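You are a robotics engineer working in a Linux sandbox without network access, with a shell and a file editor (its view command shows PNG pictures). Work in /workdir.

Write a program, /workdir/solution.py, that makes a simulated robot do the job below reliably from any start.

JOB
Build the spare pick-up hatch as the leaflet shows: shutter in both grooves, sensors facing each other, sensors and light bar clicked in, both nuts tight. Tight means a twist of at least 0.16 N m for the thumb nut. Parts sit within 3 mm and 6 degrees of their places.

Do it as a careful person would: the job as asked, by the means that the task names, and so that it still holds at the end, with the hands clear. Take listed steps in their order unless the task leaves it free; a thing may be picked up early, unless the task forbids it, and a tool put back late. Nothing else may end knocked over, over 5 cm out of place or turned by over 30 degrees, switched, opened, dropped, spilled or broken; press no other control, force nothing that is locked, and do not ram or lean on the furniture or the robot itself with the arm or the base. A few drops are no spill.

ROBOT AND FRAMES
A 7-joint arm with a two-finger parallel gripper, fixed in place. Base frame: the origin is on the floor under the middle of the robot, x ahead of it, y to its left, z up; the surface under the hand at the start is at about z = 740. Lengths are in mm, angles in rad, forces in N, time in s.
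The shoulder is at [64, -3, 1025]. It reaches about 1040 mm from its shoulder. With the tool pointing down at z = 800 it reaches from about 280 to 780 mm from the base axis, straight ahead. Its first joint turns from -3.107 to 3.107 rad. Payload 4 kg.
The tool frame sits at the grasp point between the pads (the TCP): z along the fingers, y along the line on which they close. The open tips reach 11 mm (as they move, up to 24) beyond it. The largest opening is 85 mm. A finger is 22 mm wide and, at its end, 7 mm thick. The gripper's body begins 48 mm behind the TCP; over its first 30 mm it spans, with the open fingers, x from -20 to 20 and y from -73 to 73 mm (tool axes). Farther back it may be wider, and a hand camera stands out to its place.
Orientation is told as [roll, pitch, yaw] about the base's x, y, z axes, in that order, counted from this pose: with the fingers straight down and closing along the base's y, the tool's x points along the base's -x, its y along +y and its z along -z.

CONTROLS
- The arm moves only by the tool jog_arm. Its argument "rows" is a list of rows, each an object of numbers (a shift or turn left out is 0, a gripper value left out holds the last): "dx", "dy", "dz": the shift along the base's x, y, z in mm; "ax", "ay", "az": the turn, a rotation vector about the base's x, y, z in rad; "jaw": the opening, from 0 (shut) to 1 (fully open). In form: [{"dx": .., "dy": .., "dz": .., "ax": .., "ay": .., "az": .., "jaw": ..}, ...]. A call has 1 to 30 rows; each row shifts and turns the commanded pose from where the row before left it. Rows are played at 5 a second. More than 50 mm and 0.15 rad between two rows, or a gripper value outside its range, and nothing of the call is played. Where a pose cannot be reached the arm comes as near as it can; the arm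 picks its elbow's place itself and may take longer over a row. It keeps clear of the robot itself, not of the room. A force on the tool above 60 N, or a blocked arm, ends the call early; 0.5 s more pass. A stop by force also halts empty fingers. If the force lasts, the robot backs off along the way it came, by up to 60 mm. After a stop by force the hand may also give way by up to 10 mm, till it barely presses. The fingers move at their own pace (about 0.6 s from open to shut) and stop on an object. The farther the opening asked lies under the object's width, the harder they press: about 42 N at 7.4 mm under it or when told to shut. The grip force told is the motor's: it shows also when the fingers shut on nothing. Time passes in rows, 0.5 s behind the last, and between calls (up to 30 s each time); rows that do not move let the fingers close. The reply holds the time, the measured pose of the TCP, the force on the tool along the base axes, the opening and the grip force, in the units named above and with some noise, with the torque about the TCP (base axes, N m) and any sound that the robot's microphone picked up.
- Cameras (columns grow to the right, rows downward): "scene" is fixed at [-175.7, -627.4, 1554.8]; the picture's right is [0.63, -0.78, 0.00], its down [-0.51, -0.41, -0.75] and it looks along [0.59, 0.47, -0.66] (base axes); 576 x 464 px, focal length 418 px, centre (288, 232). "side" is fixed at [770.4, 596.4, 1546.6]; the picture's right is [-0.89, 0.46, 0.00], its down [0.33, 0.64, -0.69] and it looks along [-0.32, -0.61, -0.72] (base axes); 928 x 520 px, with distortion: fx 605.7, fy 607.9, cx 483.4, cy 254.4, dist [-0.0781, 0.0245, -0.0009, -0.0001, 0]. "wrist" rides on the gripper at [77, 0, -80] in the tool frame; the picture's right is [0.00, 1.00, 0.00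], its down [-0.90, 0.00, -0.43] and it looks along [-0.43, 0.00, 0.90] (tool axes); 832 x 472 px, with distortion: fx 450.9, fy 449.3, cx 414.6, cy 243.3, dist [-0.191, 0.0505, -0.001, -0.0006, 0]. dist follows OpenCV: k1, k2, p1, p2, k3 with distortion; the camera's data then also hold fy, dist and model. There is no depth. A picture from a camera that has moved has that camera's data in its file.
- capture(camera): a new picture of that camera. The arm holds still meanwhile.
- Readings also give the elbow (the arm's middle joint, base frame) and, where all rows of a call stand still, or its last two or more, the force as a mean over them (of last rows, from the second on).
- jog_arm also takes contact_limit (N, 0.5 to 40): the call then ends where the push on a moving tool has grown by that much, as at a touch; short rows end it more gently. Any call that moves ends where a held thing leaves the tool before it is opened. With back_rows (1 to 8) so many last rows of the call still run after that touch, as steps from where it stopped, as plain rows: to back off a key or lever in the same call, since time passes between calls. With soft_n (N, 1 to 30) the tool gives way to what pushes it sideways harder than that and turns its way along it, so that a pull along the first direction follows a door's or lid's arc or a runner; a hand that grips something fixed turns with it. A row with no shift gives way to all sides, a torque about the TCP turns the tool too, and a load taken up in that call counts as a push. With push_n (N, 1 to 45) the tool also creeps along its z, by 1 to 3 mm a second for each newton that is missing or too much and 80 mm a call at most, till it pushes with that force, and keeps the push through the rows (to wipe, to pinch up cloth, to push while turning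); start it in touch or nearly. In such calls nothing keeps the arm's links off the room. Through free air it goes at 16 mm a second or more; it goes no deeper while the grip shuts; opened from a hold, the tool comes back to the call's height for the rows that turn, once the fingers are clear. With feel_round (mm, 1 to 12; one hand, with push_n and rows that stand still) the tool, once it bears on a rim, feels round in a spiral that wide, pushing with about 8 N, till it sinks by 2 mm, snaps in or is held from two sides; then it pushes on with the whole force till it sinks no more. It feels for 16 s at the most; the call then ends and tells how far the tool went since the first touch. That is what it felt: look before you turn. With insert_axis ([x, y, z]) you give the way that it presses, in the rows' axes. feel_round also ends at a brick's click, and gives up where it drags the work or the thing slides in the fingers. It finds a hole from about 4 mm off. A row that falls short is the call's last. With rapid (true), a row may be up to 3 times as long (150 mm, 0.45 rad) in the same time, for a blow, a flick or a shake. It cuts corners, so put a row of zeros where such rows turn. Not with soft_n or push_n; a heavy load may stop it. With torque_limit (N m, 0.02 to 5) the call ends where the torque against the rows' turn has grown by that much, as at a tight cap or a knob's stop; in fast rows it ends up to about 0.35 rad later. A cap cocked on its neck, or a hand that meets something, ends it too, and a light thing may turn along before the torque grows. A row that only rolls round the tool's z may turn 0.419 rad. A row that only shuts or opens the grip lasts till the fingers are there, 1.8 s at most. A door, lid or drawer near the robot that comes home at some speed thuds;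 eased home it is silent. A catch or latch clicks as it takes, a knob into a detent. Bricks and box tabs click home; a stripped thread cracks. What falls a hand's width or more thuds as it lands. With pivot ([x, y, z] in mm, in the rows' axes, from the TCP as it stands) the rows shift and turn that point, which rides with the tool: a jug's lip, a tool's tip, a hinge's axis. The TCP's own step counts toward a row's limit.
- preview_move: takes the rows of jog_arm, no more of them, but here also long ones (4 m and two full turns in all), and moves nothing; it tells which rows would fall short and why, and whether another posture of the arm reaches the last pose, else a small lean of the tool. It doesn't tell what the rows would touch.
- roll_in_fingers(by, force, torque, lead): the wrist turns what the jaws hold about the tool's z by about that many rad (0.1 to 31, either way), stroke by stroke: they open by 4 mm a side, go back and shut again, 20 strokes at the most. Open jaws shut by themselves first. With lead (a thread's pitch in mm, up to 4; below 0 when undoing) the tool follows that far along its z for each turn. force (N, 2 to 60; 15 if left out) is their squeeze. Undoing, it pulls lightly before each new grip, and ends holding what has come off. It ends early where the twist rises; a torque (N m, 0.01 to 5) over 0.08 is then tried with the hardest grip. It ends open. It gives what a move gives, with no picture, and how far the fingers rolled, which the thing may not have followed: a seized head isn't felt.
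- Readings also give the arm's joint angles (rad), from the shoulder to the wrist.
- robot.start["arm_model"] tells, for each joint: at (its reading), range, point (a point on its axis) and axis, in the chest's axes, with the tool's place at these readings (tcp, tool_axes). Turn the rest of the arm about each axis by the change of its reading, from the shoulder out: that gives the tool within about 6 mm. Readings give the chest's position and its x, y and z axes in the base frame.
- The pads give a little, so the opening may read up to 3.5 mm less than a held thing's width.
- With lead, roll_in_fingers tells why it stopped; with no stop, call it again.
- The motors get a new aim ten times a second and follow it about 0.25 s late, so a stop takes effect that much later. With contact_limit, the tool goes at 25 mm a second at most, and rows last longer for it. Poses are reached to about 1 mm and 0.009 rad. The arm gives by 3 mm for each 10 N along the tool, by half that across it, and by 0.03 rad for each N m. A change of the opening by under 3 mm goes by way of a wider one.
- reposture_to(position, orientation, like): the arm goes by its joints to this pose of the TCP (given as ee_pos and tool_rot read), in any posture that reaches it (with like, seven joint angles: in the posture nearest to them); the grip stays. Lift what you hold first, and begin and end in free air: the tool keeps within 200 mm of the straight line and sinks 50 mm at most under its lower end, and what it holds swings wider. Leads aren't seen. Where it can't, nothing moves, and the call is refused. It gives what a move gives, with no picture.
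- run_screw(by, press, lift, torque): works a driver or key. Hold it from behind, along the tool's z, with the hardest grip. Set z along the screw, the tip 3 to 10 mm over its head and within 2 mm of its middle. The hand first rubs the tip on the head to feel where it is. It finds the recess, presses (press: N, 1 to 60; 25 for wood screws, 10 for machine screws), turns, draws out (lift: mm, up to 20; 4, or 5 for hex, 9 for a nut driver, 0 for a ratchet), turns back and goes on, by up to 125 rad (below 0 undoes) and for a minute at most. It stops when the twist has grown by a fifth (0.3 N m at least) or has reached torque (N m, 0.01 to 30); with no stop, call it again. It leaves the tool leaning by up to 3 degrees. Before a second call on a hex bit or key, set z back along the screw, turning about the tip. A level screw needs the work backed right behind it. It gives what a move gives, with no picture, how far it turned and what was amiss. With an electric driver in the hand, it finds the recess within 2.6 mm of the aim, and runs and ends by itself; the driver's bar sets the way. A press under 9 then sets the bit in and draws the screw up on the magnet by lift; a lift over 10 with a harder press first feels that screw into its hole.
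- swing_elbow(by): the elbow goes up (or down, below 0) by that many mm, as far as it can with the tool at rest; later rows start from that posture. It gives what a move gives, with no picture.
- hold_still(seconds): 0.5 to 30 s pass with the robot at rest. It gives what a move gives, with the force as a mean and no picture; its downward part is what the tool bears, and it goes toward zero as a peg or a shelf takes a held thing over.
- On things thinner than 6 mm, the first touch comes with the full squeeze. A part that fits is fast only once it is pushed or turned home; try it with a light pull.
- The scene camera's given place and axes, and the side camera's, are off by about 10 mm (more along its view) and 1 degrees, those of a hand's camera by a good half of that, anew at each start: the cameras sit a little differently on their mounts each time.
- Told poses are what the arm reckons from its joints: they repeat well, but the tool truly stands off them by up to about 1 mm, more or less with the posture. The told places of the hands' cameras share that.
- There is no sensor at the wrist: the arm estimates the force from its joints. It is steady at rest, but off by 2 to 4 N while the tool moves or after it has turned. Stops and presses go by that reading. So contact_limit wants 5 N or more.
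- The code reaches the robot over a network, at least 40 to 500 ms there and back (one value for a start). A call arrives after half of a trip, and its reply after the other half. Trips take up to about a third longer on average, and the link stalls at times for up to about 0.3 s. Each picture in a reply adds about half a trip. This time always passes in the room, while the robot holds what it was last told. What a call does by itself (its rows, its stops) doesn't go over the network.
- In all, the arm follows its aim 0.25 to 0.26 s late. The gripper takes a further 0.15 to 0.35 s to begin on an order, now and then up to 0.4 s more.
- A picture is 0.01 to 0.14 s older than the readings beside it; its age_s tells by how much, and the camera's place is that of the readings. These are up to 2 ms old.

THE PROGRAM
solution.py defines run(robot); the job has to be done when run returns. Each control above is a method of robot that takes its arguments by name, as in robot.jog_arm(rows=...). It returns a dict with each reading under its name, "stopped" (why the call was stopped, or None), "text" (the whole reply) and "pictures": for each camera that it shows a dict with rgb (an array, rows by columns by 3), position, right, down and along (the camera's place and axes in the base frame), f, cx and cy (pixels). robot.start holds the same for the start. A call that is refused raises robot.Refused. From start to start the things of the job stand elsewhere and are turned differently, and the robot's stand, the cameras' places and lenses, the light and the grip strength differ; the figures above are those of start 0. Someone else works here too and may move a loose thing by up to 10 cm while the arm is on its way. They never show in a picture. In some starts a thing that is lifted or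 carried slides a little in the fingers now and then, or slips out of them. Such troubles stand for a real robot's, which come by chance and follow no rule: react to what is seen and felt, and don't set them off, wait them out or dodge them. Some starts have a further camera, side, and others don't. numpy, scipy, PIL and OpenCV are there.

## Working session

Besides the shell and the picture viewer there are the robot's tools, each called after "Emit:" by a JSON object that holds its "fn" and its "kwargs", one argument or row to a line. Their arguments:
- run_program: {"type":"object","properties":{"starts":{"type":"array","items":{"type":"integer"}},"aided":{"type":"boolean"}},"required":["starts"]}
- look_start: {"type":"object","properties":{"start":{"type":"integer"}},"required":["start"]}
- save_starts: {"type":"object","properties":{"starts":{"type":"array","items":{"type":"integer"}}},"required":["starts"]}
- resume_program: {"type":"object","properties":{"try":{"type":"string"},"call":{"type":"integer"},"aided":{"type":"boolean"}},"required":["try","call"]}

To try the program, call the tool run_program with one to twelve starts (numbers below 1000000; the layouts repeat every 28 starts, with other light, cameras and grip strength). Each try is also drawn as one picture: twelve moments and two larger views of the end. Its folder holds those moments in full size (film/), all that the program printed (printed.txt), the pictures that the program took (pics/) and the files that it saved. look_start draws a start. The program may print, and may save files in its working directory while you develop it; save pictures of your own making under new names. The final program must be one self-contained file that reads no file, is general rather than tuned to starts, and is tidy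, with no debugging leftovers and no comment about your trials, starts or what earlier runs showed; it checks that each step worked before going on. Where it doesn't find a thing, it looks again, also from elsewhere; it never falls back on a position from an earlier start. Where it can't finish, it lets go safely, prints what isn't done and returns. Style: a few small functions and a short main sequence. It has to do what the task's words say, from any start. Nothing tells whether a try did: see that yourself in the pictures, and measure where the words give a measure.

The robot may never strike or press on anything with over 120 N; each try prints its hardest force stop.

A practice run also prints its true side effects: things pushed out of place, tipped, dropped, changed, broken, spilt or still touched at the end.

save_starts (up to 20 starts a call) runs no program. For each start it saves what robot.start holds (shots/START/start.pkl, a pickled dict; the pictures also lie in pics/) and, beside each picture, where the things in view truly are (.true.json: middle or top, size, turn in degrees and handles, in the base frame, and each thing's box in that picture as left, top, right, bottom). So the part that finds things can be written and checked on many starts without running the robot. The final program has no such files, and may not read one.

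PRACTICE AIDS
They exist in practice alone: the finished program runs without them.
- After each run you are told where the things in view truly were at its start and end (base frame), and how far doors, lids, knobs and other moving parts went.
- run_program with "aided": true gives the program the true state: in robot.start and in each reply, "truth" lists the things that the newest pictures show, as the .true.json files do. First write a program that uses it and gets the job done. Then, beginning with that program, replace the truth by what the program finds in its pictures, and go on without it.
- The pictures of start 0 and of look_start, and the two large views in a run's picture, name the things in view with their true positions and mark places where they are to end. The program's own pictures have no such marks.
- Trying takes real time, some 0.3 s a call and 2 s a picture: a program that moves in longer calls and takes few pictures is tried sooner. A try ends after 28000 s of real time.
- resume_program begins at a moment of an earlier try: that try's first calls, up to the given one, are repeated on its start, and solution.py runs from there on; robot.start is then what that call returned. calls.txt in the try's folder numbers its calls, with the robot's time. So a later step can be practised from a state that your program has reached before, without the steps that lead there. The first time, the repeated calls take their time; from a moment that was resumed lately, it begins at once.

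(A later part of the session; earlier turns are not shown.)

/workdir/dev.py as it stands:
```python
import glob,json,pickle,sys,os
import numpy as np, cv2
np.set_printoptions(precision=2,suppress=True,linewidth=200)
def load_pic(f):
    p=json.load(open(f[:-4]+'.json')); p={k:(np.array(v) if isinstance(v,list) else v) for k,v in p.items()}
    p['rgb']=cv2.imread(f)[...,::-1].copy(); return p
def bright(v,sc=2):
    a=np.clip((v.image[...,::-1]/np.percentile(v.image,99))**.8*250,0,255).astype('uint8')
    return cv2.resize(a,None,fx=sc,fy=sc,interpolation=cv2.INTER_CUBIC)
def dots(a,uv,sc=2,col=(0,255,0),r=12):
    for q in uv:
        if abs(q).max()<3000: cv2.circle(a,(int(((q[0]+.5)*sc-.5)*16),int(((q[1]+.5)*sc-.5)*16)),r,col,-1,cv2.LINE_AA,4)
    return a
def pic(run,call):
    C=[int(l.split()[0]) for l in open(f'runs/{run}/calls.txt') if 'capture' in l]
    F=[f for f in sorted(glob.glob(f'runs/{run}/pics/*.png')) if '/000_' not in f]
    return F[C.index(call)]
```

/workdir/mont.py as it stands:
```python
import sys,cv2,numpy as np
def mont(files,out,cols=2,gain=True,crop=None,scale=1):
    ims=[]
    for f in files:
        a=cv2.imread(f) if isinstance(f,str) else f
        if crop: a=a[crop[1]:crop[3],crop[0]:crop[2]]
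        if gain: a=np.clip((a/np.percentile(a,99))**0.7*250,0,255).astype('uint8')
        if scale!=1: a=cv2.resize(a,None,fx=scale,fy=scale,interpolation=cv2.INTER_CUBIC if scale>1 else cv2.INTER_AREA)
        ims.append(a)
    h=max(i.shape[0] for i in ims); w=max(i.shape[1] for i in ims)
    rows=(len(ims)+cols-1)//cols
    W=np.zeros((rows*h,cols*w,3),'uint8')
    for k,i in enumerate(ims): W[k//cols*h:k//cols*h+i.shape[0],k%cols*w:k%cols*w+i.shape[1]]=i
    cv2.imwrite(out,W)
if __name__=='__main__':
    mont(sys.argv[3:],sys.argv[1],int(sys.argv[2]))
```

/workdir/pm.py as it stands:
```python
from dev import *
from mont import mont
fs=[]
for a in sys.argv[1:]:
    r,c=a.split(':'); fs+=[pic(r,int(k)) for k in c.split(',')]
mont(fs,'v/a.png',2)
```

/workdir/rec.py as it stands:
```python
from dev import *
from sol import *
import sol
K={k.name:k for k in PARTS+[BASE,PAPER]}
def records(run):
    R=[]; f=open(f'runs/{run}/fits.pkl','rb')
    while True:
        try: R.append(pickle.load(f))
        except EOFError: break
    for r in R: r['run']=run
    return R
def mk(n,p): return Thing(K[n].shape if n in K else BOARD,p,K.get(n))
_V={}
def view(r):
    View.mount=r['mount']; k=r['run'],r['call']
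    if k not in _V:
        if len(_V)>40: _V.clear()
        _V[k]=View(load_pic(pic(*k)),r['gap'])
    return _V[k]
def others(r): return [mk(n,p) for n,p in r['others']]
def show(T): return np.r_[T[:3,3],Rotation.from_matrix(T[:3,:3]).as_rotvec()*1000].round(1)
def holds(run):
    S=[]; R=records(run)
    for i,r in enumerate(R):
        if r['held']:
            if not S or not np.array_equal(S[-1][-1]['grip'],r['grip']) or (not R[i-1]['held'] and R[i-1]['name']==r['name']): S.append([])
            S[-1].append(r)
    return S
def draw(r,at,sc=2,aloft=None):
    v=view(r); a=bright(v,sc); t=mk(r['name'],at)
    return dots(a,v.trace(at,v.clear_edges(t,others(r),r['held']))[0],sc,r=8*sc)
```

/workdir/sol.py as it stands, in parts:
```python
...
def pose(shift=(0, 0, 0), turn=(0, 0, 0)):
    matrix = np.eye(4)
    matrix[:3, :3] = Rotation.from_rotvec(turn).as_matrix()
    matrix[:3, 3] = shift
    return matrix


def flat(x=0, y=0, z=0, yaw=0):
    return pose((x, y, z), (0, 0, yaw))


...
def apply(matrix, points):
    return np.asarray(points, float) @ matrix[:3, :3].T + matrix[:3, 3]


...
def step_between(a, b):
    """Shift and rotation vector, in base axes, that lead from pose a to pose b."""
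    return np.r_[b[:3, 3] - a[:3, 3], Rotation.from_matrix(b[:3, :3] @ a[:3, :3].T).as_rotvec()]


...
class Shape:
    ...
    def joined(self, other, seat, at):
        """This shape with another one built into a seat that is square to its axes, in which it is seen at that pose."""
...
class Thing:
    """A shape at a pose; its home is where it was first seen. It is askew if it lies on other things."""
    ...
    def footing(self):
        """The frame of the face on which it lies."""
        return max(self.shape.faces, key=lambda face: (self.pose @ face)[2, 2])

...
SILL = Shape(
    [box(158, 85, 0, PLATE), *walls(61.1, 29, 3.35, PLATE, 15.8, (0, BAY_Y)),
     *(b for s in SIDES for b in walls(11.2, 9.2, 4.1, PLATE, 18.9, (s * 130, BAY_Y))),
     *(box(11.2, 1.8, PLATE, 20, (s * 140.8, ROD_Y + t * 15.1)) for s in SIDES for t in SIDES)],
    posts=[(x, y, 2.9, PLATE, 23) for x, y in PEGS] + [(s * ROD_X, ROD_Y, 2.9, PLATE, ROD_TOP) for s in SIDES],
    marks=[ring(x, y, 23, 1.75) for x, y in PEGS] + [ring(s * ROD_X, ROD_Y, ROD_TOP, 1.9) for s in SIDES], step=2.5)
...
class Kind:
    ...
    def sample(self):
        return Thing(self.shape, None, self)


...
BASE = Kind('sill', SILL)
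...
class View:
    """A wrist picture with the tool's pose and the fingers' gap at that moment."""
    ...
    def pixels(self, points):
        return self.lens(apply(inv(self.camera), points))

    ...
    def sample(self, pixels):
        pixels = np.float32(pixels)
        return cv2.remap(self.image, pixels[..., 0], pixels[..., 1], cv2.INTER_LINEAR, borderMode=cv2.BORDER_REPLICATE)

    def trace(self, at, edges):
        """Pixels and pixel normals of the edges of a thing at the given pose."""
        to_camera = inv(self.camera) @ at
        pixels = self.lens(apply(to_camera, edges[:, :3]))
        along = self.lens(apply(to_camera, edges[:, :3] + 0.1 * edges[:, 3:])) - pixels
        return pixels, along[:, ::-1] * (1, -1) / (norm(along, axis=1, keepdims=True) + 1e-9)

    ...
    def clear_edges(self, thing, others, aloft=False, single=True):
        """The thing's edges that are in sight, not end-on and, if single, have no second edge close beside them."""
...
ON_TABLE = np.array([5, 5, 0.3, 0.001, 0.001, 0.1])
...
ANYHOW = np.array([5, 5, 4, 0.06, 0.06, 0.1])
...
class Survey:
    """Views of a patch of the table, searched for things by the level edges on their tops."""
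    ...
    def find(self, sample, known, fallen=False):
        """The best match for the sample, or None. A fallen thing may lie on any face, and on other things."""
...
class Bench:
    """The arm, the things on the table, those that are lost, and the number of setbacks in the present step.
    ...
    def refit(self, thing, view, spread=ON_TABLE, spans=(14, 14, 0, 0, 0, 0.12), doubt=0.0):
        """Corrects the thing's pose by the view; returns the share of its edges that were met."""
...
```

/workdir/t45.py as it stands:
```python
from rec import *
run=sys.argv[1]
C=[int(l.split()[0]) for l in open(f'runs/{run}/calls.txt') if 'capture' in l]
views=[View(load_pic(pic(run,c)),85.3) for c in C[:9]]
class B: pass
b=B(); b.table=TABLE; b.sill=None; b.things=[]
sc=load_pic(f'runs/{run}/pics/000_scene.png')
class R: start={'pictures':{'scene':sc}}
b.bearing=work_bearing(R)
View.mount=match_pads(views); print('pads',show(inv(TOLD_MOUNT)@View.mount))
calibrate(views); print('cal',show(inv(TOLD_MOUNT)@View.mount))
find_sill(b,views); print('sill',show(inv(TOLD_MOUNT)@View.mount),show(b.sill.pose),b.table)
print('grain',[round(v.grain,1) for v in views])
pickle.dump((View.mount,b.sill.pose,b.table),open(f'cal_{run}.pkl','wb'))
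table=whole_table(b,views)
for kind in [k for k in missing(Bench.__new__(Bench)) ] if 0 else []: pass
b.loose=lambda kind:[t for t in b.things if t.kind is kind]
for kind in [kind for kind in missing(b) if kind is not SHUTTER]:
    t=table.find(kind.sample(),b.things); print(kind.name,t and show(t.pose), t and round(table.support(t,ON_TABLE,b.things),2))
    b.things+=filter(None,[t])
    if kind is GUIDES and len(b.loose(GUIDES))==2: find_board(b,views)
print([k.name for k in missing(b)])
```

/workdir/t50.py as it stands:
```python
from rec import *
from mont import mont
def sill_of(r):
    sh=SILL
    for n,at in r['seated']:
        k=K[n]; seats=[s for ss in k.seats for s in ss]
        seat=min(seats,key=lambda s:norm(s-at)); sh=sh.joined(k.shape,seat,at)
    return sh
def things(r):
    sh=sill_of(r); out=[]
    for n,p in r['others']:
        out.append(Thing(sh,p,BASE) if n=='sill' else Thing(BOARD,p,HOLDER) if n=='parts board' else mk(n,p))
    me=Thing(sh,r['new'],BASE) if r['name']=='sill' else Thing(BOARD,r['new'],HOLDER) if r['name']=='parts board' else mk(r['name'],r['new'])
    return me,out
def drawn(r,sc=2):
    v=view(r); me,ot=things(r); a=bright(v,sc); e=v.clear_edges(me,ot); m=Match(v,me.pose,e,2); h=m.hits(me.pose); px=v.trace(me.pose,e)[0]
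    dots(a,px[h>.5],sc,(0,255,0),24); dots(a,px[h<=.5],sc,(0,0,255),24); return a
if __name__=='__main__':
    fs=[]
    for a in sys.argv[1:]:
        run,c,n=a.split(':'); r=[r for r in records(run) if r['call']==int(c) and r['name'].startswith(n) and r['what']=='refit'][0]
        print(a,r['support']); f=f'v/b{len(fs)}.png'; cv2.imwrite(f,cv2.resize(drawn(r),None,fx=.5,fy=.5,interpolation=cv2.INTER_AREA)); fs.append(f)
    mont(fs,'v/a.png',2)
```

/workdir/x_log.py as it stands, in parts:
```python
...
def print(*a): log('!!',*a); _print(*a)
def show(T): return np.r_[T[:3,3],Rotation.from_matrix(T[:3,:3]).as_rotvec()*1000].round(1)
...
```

View /workdir/v/a.png

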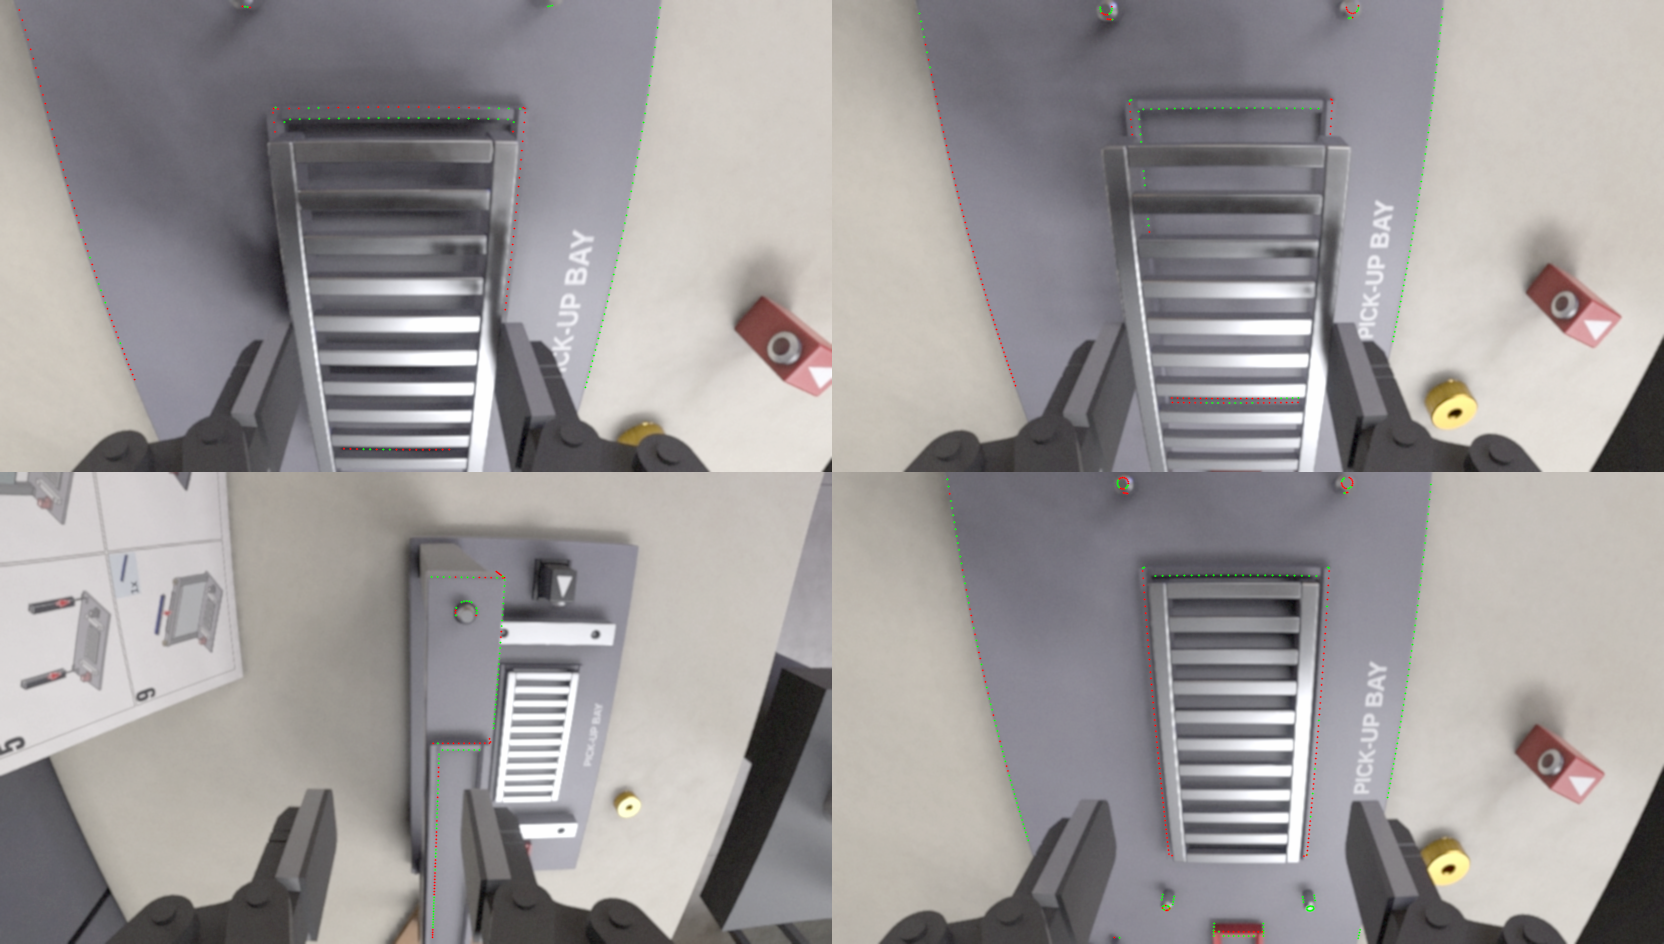

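```bash
cd /workdir && nproc && cat > t51.py <<'E'
from t50 import *
from multiprocessing import Pool
runs=sorted(r for r in os.listdir('runs') if r[:3] in ('030','031','032','034') and os.path.exists(f'runs/{r}/fits.pkl'))
def job(run):
    R=records(run); out=[]; rng=np.random.default_rng(0)
    for i,r in enumerate(R):
        if r['what']!='refit': continue
        seat=r['name']!='sill' and r['name']!='parts board' and i and R[i-1]['call']==r['call'] and R[i-1]['name']=='sill'
        if not(seat or r['name']=='sill'): continue
        v=view(r); me,ot=things(r)
        b=Bench.__new__(Bench); b.things=ot+[me]
        wrong=[]
        for k in range(1 if r['name']=='sill' else 3):
            w=copy(me); b.things=ot+[w]
            if r['name']=='sill':
                if i%3: continue
                a=rng.uniform(0,6.3); d=rng.uniform(18,80); w.pose=me.pose@flat(d*np.cos(a),d*np.sin(a),0,rng.normal()*.1)
                if len(v.clear_edges(w,ot))<60: continue
                wrong.append(b.refit(w,v,(0.7, 0.7, 0.2, 0.0015, 0.0015, 0.005), (10, 10, 0, 0, 0, 0.04), 0.15))
            else:
                a=rng.uniform(0,6.3); d=rng.uniform(7,15); w.pose=me.pose@(flat(d*np.cos(a),d*np.sin(a),0,rng.normal()*.1) if k else flat(0,0,-max(6,me.kind.entry/2) if me.kind.entry<30 else -25))
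                old=w.pose.copy()
                s=b.refit(w,v,(0.7, 0.7, 0.3, 0.003, 0.003, 0.01),(0 if w.kind.is_long else 3, 3, 0, 0, 0, 0.02), 0.05)
                m=step_between(old,w.pose); wrong.append(s*(norm(m[:3])<2.8 and norm(m[3:])<.09))
        out.append((run,r['call'],r['name'],r['support'],wrong))
    return out
if __name__=='__main__':
    O=sum(Pool(4).map(job,runs),[]); pickle.dump(O,open('t51.pkl','wb'))
    for n in sorted({o[2] for o in O}):
        g=np.array([o[3] for o in O if o[2]==n]); w=np.array(sum((o[4] for o in O if o[2]==n),[]))
        print(n,len(g),'right',np.sort(g)[:8],np.median(g).round(2),'| wrong',len(w),np.sort(w)[::-1][:10],np.median(w).round(2))
E
OMP_NUM_THREADS=1 OPENBLAS_NUM_THREADS=1 timeout 560 python t51.py
```

```text
2
bay grid 29 right [0.8  0.87 0.9  0.91 0.91 0.92 0.92 0.92] 0.95 | wrong 87 [0.91 0.87 0.84 0.74 0.65 0.64 0.62 0.61 0.61 0.6 ] 0.38
cup rail 59 right [0.65 0.7  0.72 0.76 0.78 0.78 0.78 0.79] 0.93 | wrong 177 [0.75 0.74 0.73 0.71 0.71 0.68 0.66 0.65 0.65 0.64] 0.31
door guide 54 right [0.75 0.75 0.78 0.78 0.78 0.79 0.79 0.79] 0.87 | wrong 162 [0.64 0.62 0.6  0.6  0.59 0.59 0.59 0.59 0.58 0.57] 0.27
head bar 25 right [0.41 0.47 0.49 0.51 0.52 0.59 0.6  0.61] 0.74 | wrong 75 [0.78 0.65 0.65 0.62 0.61 0.6  0.59 0.54 0.53 0.53] 0.31
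light bar 25 right [0.28 0.41 0.48 0.51 0.52 0.54 0.56 0.57] 0.89 | wrong 75 [1.   0.87 0.86 0.83 0.83 0.82 0.81 0.81 0.8  0.8 ] 0.34
receiver 28 right [0.67 0.69 0.77 0.8  0.82 0.82 0.82 0.83] 0.84 | wrong 84 [0.88 0.87 0.85 0.82 0.8  0.8  0.8  0.79 0.79 0.77] 0.13
sender 28 right [0.8  0.83 0.84 0.86 0.88 0.88 0.89 0.89] 0.93 | wrong 84 [1.   0.78 0.74 0.72 0.72 0.71 0.71 0.7  0.68 0.65] 0.17
shutter 26 right [0.77 0.81 0.86 0.9  0.9  0.9  0.92 0.93] 0.99 | wrong 78 [1.   0.99 0.88 0.81 0.8  0.8  0.8  0.79 0.78 0.76] 0.47
sill 867 right [0.   0.   0.   0.   0.   0.   0.41 0.46] 0.85 | wrong 292 [0.7  0.68 0.68 0.66 0.65 0.64 0.63 0.63 0.61 0.59] 0.18
thumb nut 50 right [0.73 0.74 0.75 0.76 0.78 0.78 0.78 0.8 ] 0.91 | wrong 150 [0.54 0.51 0.49 0.47 0.45 0.44 0.44 0.43 0.43 0.43] 0.22
```

```bash
cd /workdir && for s in 302 306; do echo $s; awk '{printf "%s:%s%s ", $1, int($2), ($4=="capture"?"C":($4=="jog_arm"?"":$4))}' runs/033_start$s/calls.txt; echo; done
```

```text
302
1:1 2:1 3:5reposture_to 4:10 5:10C 6:12 7:12C 8:14 9:14C 10:16 11:16C 12:18 13:18C 14:21 15:21C 16:23 17:23C 18:25 19:25C 20:27 21:27C 22:59 23:66 24:69 25:70C 26:71 27:73 28:75 29:76 30:78 31:80 32:85 33:85C 34:88 35:88C 36:90 37:90C 38:112 39:112C 40:114 41:114C 42:117 43:117C 44:133 45:139 46:139C 47:140 48:142 49:144 50:144C 51:146 52:151 53:151C 54:154 55:154C 56:155 57:158 58:158C 59:160 60:161 61:162C 62:164 63:169 64:169C 65:170 66:172 67:174 68:174C 69:175 70:183 71:184 72:184C 73:186 74:187C 75:188 76:191 77:191C 78:193 79:195 80:195C 81:197 82:204 83:210 84:210C 85:211 86:213 87:215 88:215C 89:216 90:223 91:223C 92:226 93:226C 94:227 95:231 96:231C 97:232 98:234 99:234C 100:236 101:242 102:242C 103:244 104:246 105:247 106:247C 107:249 108:253 109:253C 110:256 111:256C 112:257 113:260 114:260C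 115:262 116:264 117:266 118:267 119:270 120:271 121:273 122:274 123:275C 124:278 125:285 126:285C 127:286 128:288 129:290 130:290C 131:291 132:295 133:297 134:302 135:304 136:305 137:307 138:312 139:313C 140:314 141:316 142:317 143:317C 144:319 145:323 146:323C 147:326 148:326C 149:327 150:330 151:330C 152:332 153:334 154:336 155:336 156:340 157:341 158:342 159:344 160:344C 161:346 162:353 163:353C 164:355 165:357 166:358 167:358C 168:360 169:362 170:363 171:365 172:367 173:374 174:375 175:376C 176:378 177:378C 178:381 179:381C 180:398 181:398C 182:400 183:400C 184:403 185:403C 186:419 187:426 188:430 189:430C 190:431 191:433 192:435 193:435C 194:436 195:442 196:442C 197:444 198:444C 199:446 200:449 201:449C 202:456 203:460 204:460C 205:461 206:463 207:463C 208:468 209:474 210:474C 211:476 212:478 213:479 214:479C 215:481 216:483 217:486 218:490 219:492 220:493 221:495 222:501 223:501C 224:503 225:503C 226:506 227:506C 228:524 229:524C 230:526 231:526C 232:529 233:529C 234:548 235:555 236:556 237:556C 238:559 239:560 240:562 241:563 242:563C 243:565 244:572 245:574 246:576 247:581 248:583 249:584 250:586 251:591 252:592C 253:594 254:594C 255:597 256:597C 257:614 258:615C 259:617 260:617C 261:619 262:619C 263:636 264:643 265:646 266:646C 267:647 268:649 269:651 270:651C 271:653 272:659 273:659C 274:662 275:662C 276:663 277:667 278:667C 279:673 280:677 281:677C 282:679 283:680 284:680C 285:682 286:689 287:690 288:690C 289:692 290:694 291:695 292:695C 293:697 294:703 295:703C 296:706 297:706C 298:708 299:711 300:711C 301:718 302:720 303:720C 304:722 305:724 306:726 307:726C 308:728 309:732 310:732C 311:734 312:736 313:737 314:737C 315:739 316:743 317:743C 318:746 319:746C 320:748 321:751 322:751C 323:769 324:770 325:770C 326:771 327:771C 328:773 329:774 330:776 331:777 332:780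 333:780C 334:782 335:784 336:786 337:786C 338:787 339:789 340:789C 341:792 342:792C 343:793 344:797 345:797C 346:800 347:800C 348:801 349:803 350:805 351:805C 352:807 353:811 354:812C 355:813 356:815 357:816 358:816C 359:818 360:823 361:823C 362:826 363:826C 364:827 365:830 366:830C 367:892roll_in_fingers 368:962roll_in_fingers 369:999roll_in_fingers 370:1000 371:1000C 372:1003 373:1009 374:1009C 375:1010 376:1012 377:1014 378:1014C 379:1016 380:1022 381:1022C 382:1025 383:1025C 384:1027 385:1029 386:1029C 387:1095roll_in_fingers 388:1167roll_in_fingers 389:1193roll_in_fingers 390:1195 391:1195C 392:1197 393:1204 394:1206 395:1206C 396:1208 397:1210 398:1211 399:1211C 400:1213 401:1219 402:1220 403:1220C 404:1223 405:1224C 406:1225 407:1228 408:1228C 409:1230 410:1231 411:1233 412:1234 413:1237 414:1238 415:1240 416:1241 417:1241C 418:1244 
306
1:1 2:2 3:5reposture_to 4:10 5:10C 6:12 7:12C 8:14 9:14C 10:16 11:16C 12:18 13:19C 14:21 15:21C 16:23 17:23C 18:25 19:25C 20:27 21:27C 22:59 23:66 24:70 25:71C 26:72 27:74 28:76 29:76C 30:78 31:82 32:82C 33:85 34:85C 35:86 36:89 37:89C 38:90 39:92 40:92C 41:94 42:101 43:104 44:104C 45:106 46:107 47:109 48:111 49:111C 50:112 51:119 52:119C 53:122 54:122C 55:123 56:127 57:127C 58:128 59:130 60:130C 61:132 62:137 63:137C 64:138 65:140 66:142 67:142C 68:143 69:147 70:147C 71:150 72:150C 73:151 74:155 75:155C 76:156 77:158 78:158C 79:160 80:166 81:166C 82:167 83:169 84:170 85:170C 86:172 87:178 88:179 89:180 90:182 91:189 92:191 93:191C 94:193 95:194C 96:196 97:196C 98:209 99:209C 100:211 101:211C 102:213 103:213C 104:226 105:233 106:235 107:235C 108:237 109:238 110:245 111:245C 112:247 113:247C 114:250 115:250C 116:264 117:264C 118:266 119:266C 120:269 121:269C 122:284 123:290 124:292 125:292C 126:294 127:296 128:302 129:302C 130:304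 131:304C 132:307 133:307C 134:320 135:320C 136:322 137:322C 138:325 139:325C 140:339 141:345 142:347 143:347C 144:349 145:351 146:352 147:353C 148:354 149:358 150:360 151:365 152:367 153:368 154:370 155:377 156:378 157:378C 158:380 159:380C 160:383 161:383C 162:393 163:393C 164:396 165:396C 166:398 167:398C 168:411 169:418 170:419 171:420C 172:422 173:423 174:425 175:426 176:426C 177:428 178:435 179:436 180:438 181:443 182:445 183:447 184:448 185:455 186:461 187:463 188:463C 189:465 190:465C 191:468 192:468C 193:480 194:480C 195:483 196:483C 197:485 198:485C 199:501 200:508 201:513 202:513C 203:516 204:517 205:519 206:521 207:521C 208:522 209:527 210:529 211:534 212:536 213:538 214:539 215:546 216:553 217:554 218:554C 219:556 220:556C 221:559 222:559C 223:571 224:571C 225:573 226:573C 227:576 228:576C 229:590 230:597 231:603 232:603C 233:606 234:607 235:609 236:610 237:610C 238:612 239:619 240:621 241:623 242:628 243:629 244:631 245:633 246:639 247:639C 248:642 249:642C 250:644 251:644C 252:656 253:656C 254:658 255:658C 256:660 257:660C 258:674 259:680 260:680C 261:682 262:684 263:688 264:688C 265:691 266:691C 267:693 268:694C 269:706 270:706C 271:708 272:708C 273:710 274:710C 275:725 276:731 277:738 278:739 279:739C 280:742 281:743 282:745 283:747 284:747C 285:748 286:753 287:756 288:760 289:762 290:763 291:765 292:772 293:778 294:778C 295:780 296:780C 297:783 298:783C 299:794 300:794C 301:796 302:796C 303:799 304:799C 305:813 306:818 307:819C 308:821 309:822 310:824 311:826 312:826C 313:828 314:834 315:836 316:838 317:843 318:845 319:847 320:848 321:855 322:861 323:862 324:862C 325:865 326:865C 327:867 328:867C 329:880 330:880C 331:882 332:882C 333:885 334:885C 335:896 336:903 337:905 338:905C 339:906 340:908 341:910 342:910C 343:912 344:919 345:921 346:921C 347:924 348:924C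 349:925 350:928 351:928C 352:930 353:931 354:933 355:934 356:937 357:938 358:939 359:941 360:941C 361:943 362:950 363:951 364:951C 365:952 366:954 367:955 368:956C 369:957 370:964 371:968 372:968C 373:970 374:971C 375:972 376:974 377:975C 378:977 379:979 380:980 381:981 382:984 383:985 384:986 385:988 386:988C 387:990 388:996 389:996C 390:997 391:999 392:1001 393:1001C 394:1002 395:1009 396:1010 397:1010C 398:1013 399:1013C 400:1014 401:1018 402:1018C 403:1025 404:1028 405:1028C 406:1030 407:1032 408:1032C 409:1034 410:1039 411:1039C 412:1040 413:1042 414:1044 415:1044C 416:1045 417:1052 418:1052C 419:1055 420:1055C 421:1056 422:1060 423:1060C 424:1066 425:1070 426:1070C 427:1072 428:1074 429:1074C 430:1075 431:1080 432:1080C 433:1081 434:1083 435:1085 436:1085C 437:1087 438:1094 439:1097 440:1097C 441:1100 442:1100C 443:1101 444:1105 445:1105C 446:1111 447:1114 448:1114C 449:1115 450:1117 451:1119 452:1119C 453:1121 454:1127 455:1127C 456:1129 457:1131 458:1132 459:1132C 460:1134 461:1140 462:1140C 463:1143 464:1143C 465:1144 466:1147 467:1147C 468:1150 469:1151C 470:1152 471:1154 472:1156 473:1156C 474:1158 475:1164 476:1164C 477:1165 478:1167 479:1169 480:1169C 481:1170 482:1176 483:1176C 484:1179 485:1179C 486:1180 487:1183 488:1183C 489:1249roll_in_fingers 490:1308roll_in_fingers 491:1348roll_in_fingers 492:1349 493:1349C 494:1351 495:1358 496:1365 497:1365C 498:1366 499:1368 500:1369 501:1369C 502:1371 503:1375 504:1375C 505:1378 506:1378C 507:1380 508:1381 509:1381C 510:1443roll_in_fingers 511:1513roll_in_fingers 512:1561roll_in_fingers 513:1563 514:1563C 515:1565 516:1571 517:1574 518:1574C 519:1575 520:1577 521:1579 522:1579C 523:1580 524:1587 525:1587C 526:1590 527:1590C 528:1592 529:1594 530:1594C 531:1596 532:1598 533:1599 534:1600 535:1603 536:1604 537:1606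 538:1608 539:1608C 540:1610 
```

View /workdir/runs/033_start302/film.png

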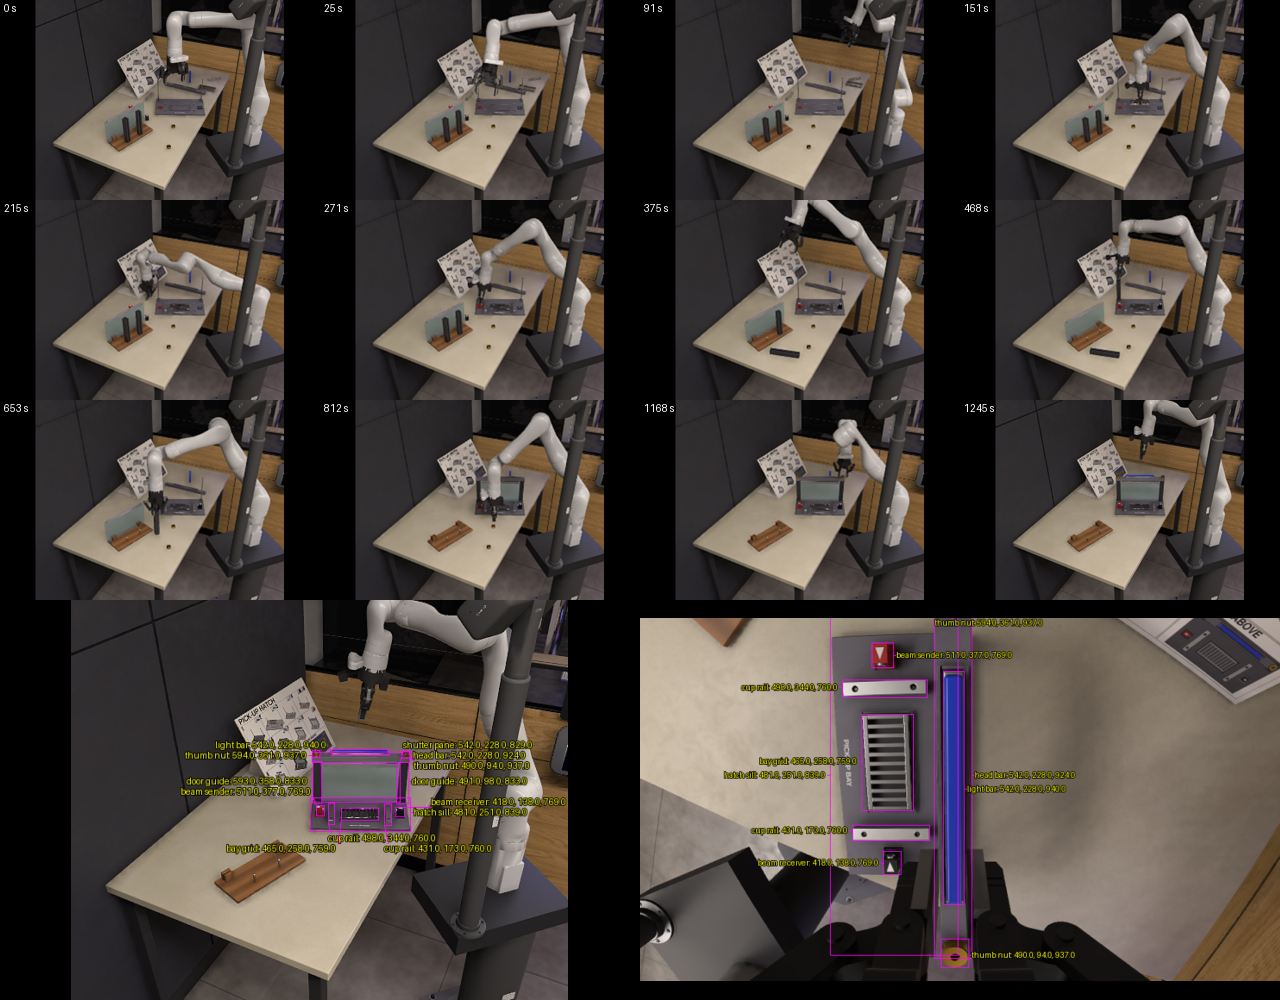

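View /workdir/runs/033_start306/film.png

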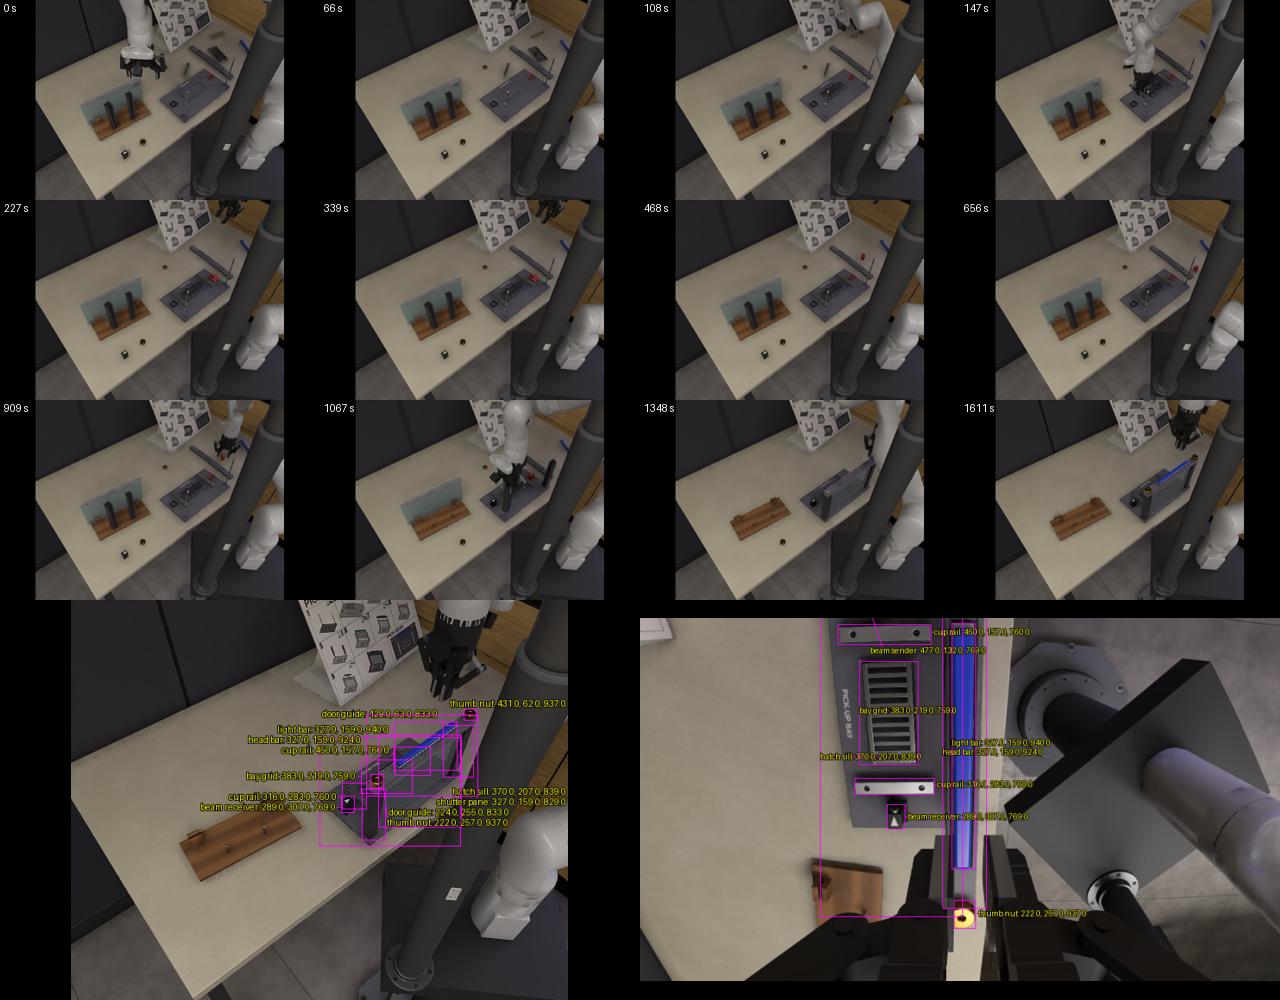

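```bash
cd /workdir && python pm.py 033_start302:322,325,327,333 033_start306:107,125,143,260
```

```text
(no output)
```

View /workdir/v/a.png

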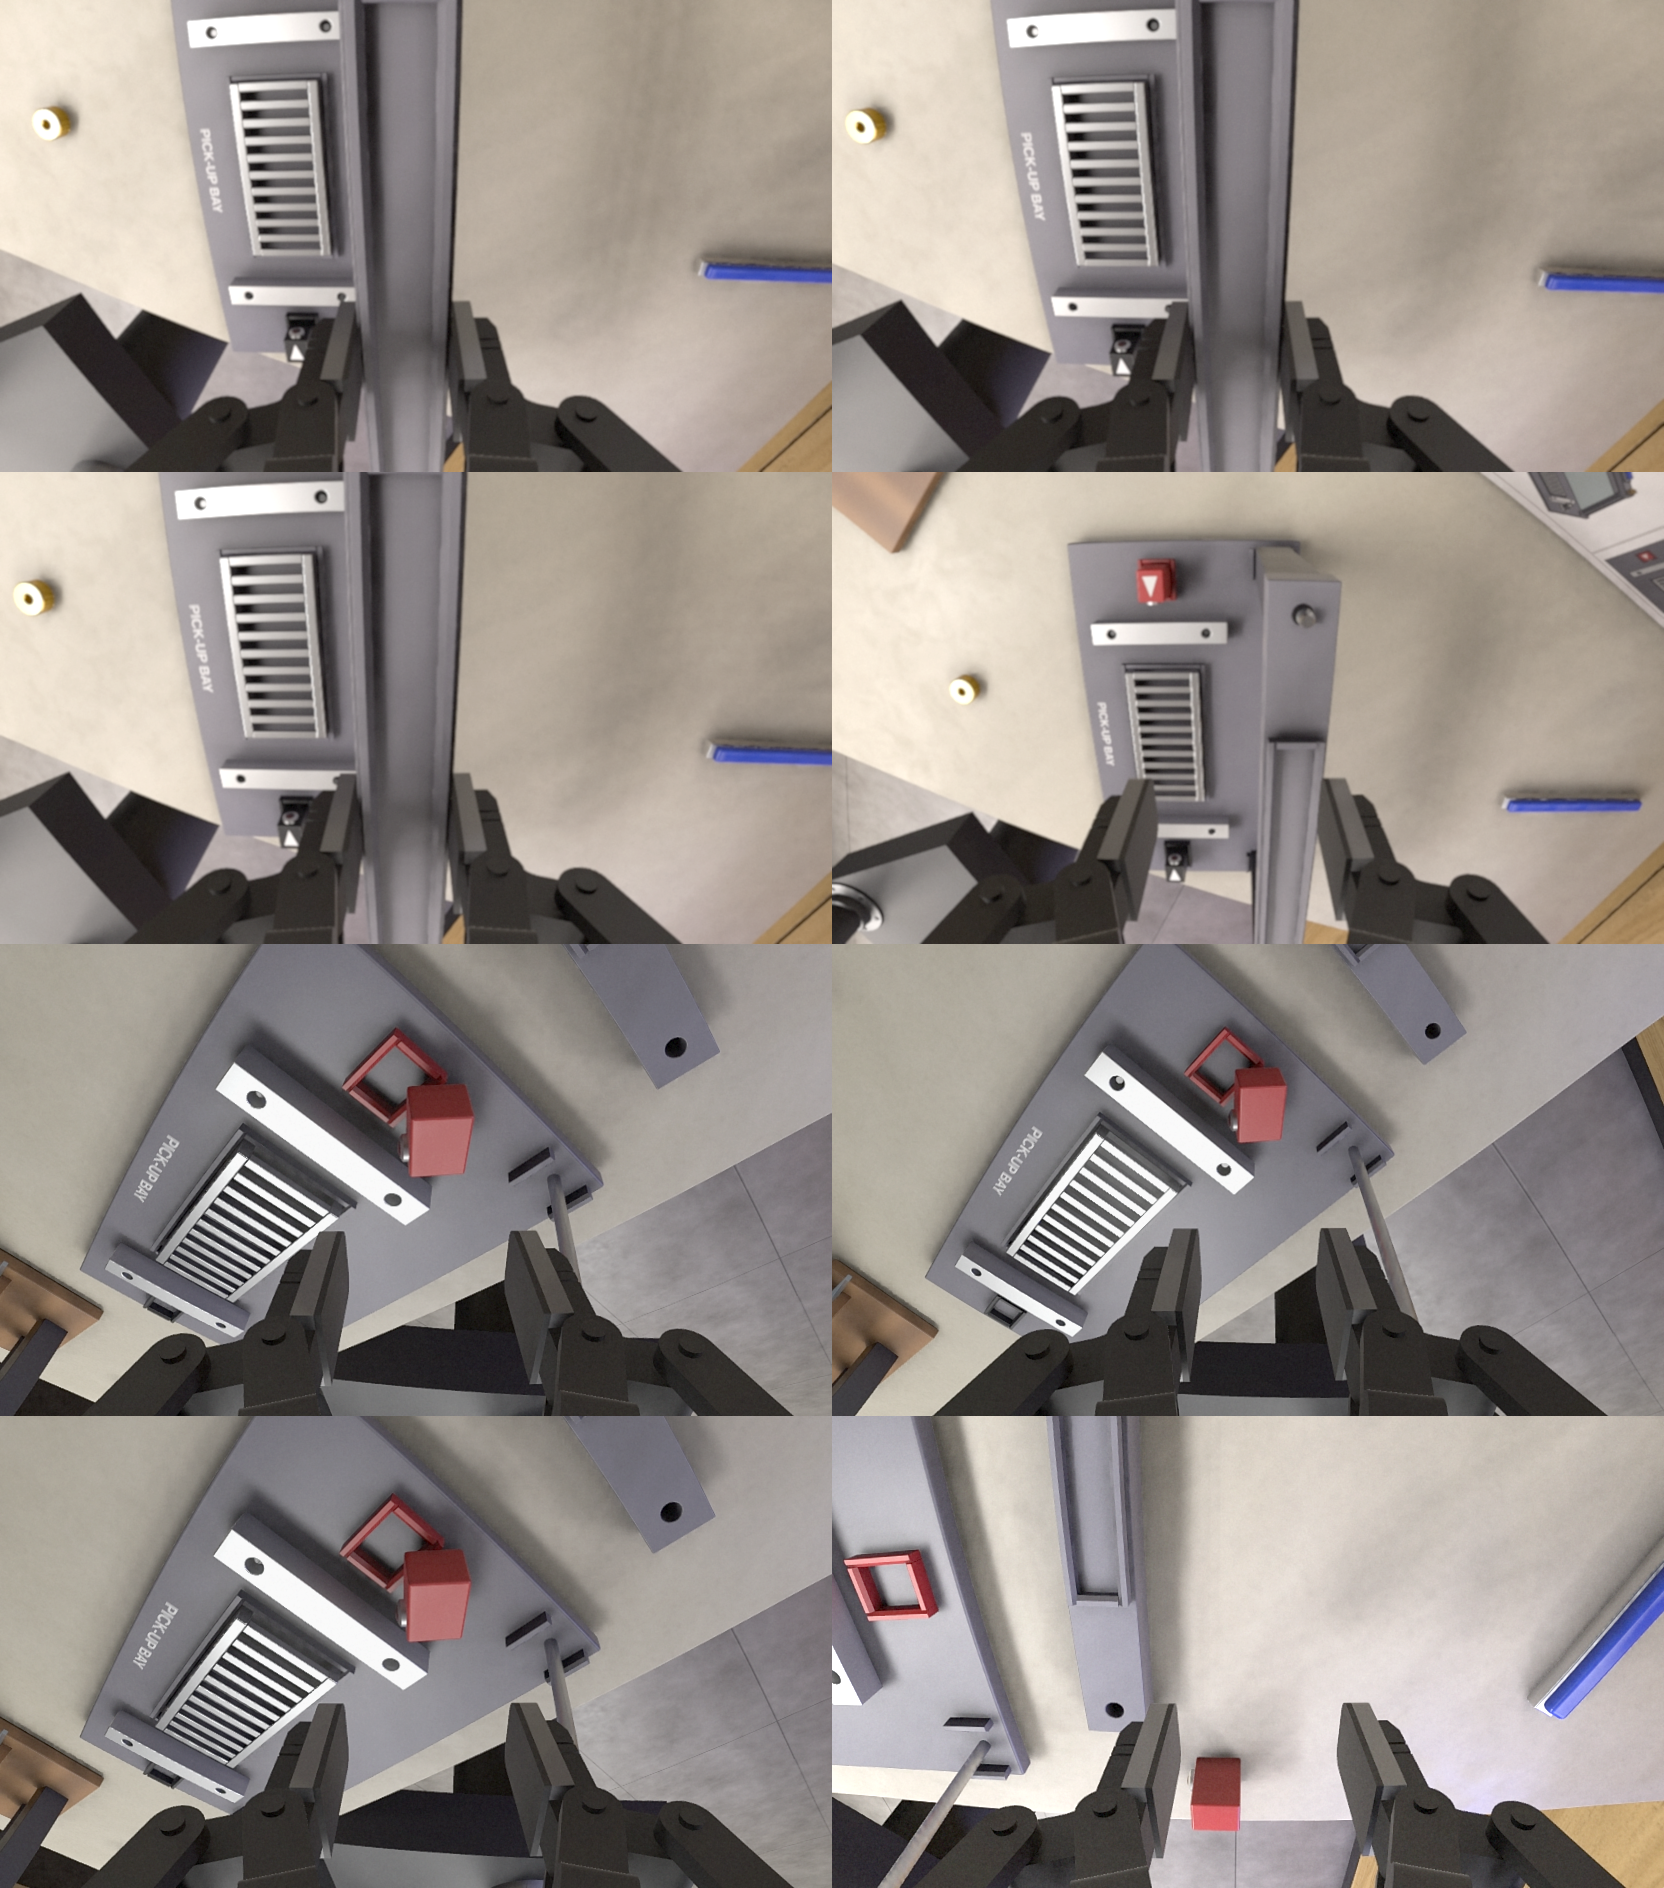

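```bash
cd /workdir && python t45.py 033_start306 | head -4; cat > t52.py <<'E'
from t50 import *
run='033_start306'
View.mount,sp,table=pickle.load(open(f'cal_{run}.pkl','rb'))
sh=SILL
for n,i in (('bay grid',0),('cup rail',0),('cup rail',1)):
    seat=K[n].seats[i][0]; sh=sh.joined(K[n].shape,seat,seat)
sill=Thing(sh,sp,BASE); fs=[]
for cs,c,gap in (((99,101,103),107,46),((117,119,121),125,34),((135,137,139),143,46)):
    views=[View(load_pic(pic(run,k)),85.3) for k in cs]
    spot=apply(sp,(-120,10,0))[:2]
    t=Survey(views,table,spot-200,spot+200,[sill]).find(K['sender'].sample(),[sill],True)
    print(cs,t and (show(t.pose),t.askew,t.footing[:3,2]))
    v=View(load_pic(pic(run,c)),gap)
    for name,sp_ in (('table',ON_TABLE),('anyhow',ANYHOW),('half',ANYHOW*(1,1,.4,.6,.6,1))):
        w=copy(t); b=Bench.__new__(Bench); b.things=[sill,w]
        s=b.refit(w,v,sp_,(14,14,0,0,0,.12),.03); print('  ',name,round(s,2),show(w.pose), step_between(t.pose,w.pose))
        if name!='half':
            a=bright(v,3); dots(a,v.trace(w.pose,v.clear_edges(w,[sill]))[0],3,r=24); p=np.int32(v.pixels(w.skin).mean(axis=0)*3)
            f=f'v/b{len(fs)}.png'; cv2.imwrite(f,a[max(p[1]-200,0):p[1]+200,p[0]-200:p[0]+200]); fs.append(f)
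mont(fs,'v/a.png',2)
E
python t52.py
```

```text
pads [-3.5  5.6 -3.8  0.   0.   0. ]
cal [-4.   5.7 -3.9 -0.   3.4  3. ]
sill [-3.9  5.8 -3.9  0.6  3.5  4. ] [ 369.4  207.3  740.     0.     0.  2393.1] 740.0
grain [3.0, 3.1, 3.0, 2.9, 2.6, 2.6, 2.7, 2.7, 2.8]
(99, 101, 103) (array([ 444.5,  114.3,  764.4, 1241.7, 1125.2, 1303.9]), True, array([0., 1., 0.]))
   table 0.5 [ 441.1  113.8  764.2 1240.1 1127.2 1306.2] [-3.4  -0.58 -0.24 -0.   -0.    0.  ]
   anyhow 0.67 [ 443.3  114.6  762.  1259.8 1070.3 1366.8] [-1.13  0.22 -2.43  0.06 -0.03  0.  ]
   half 0.61 [ 444.2  114.3  763.2 1243.8 1102.6 1352.4] [-0.26 -0.08 -1.19  0.04 -0.02  0.02]
(117, 119, 121) (array([  444.3,   113.9,   764.2, -1154.7,  1202.2, -1198.4]), True, array([-0., -1., -0.]))
   table 0.5 [  444.8   113.7   764.2 -1158.9  1195.5 -1192.1] [ 0.52 -0.23  0.   -0.   -0.    0.01]
   anyhow 0.58 [  444.4   113.9   763.1 -1128.9  1188.3 -1180.7] [ 0.1  -0.01 -1.1   0.02 -0.02  0.01]
   half 0.54 [  444.6   113.7   763.8 -1152.8  1193.3 -1188. ] [ 0.31 -0.24 -0.4   0.01 -0.    0.01]
(135, 137, 139) (array([  444. ,   114.2,   764. , -1159.2,  1211.1, -1198.6]), True, array([-0., -1., -0.]))
   table 0.46 [  444.    113.8   764.  -1168.3  1196.6 -1184.9] [ 0.06 -0.4  -0.02 -0.   -0.    0.02]
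   anyhow 0.53 [  443.    114.2   762.2 -1105.   1217.4 -1147.4] [-0.96  0.06 -1.79  0.07 -0.02  0.02]
   half 0.46 [  443.7   113.8   763.4 -1148.5  1199.9 -1169.6] [-0.26 -0.33 -0.64  0.02 -0.01  0.02]
```

View /workdir/v/a.png

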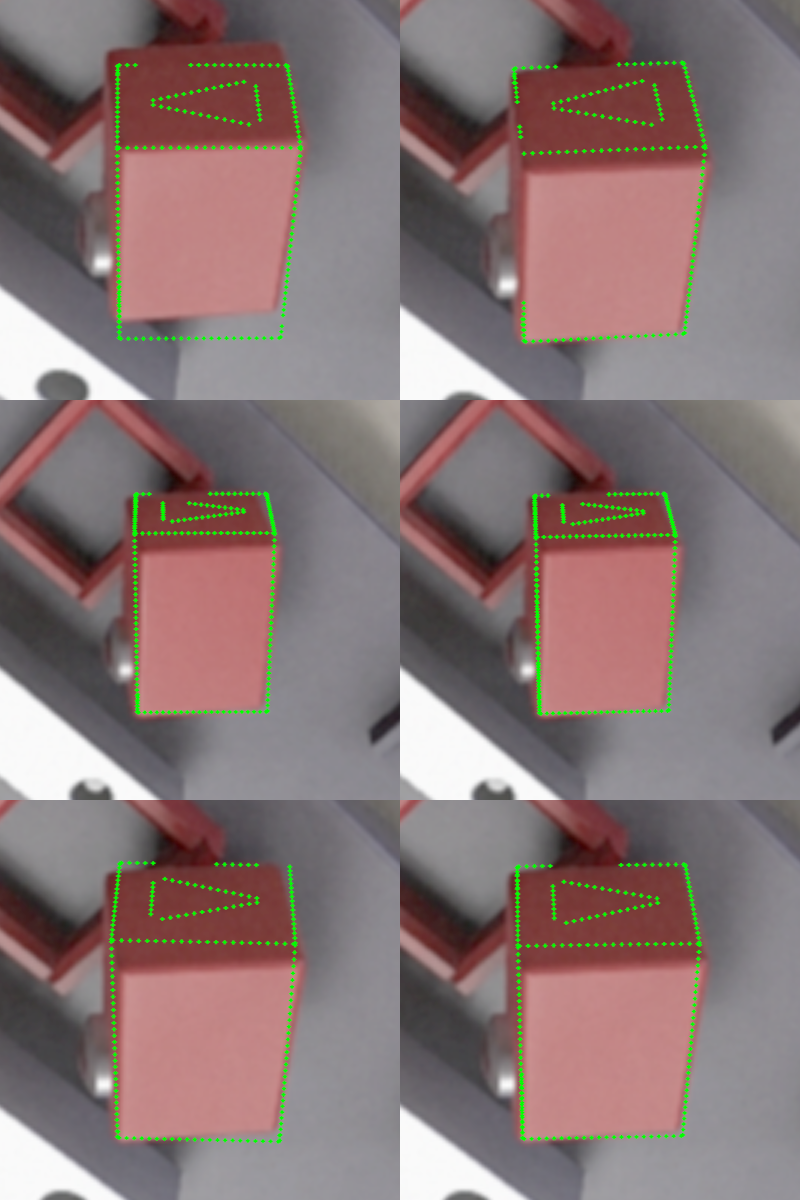

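```bash
cd /workdir && cat > solution.py <<'E'
import numpy as np
def run(robot):
    for i in range(10):
        r=robot.capture(camera='wrist'); p=r['pictures']['wrist']
        print(r.get('ee_pos'),r.get('tool_rot'),r.get('finger_gap'),np.round(p['position'],2),np.round(p['along'],4))
    print(r['text'])
E
```

```text
(no output)
```

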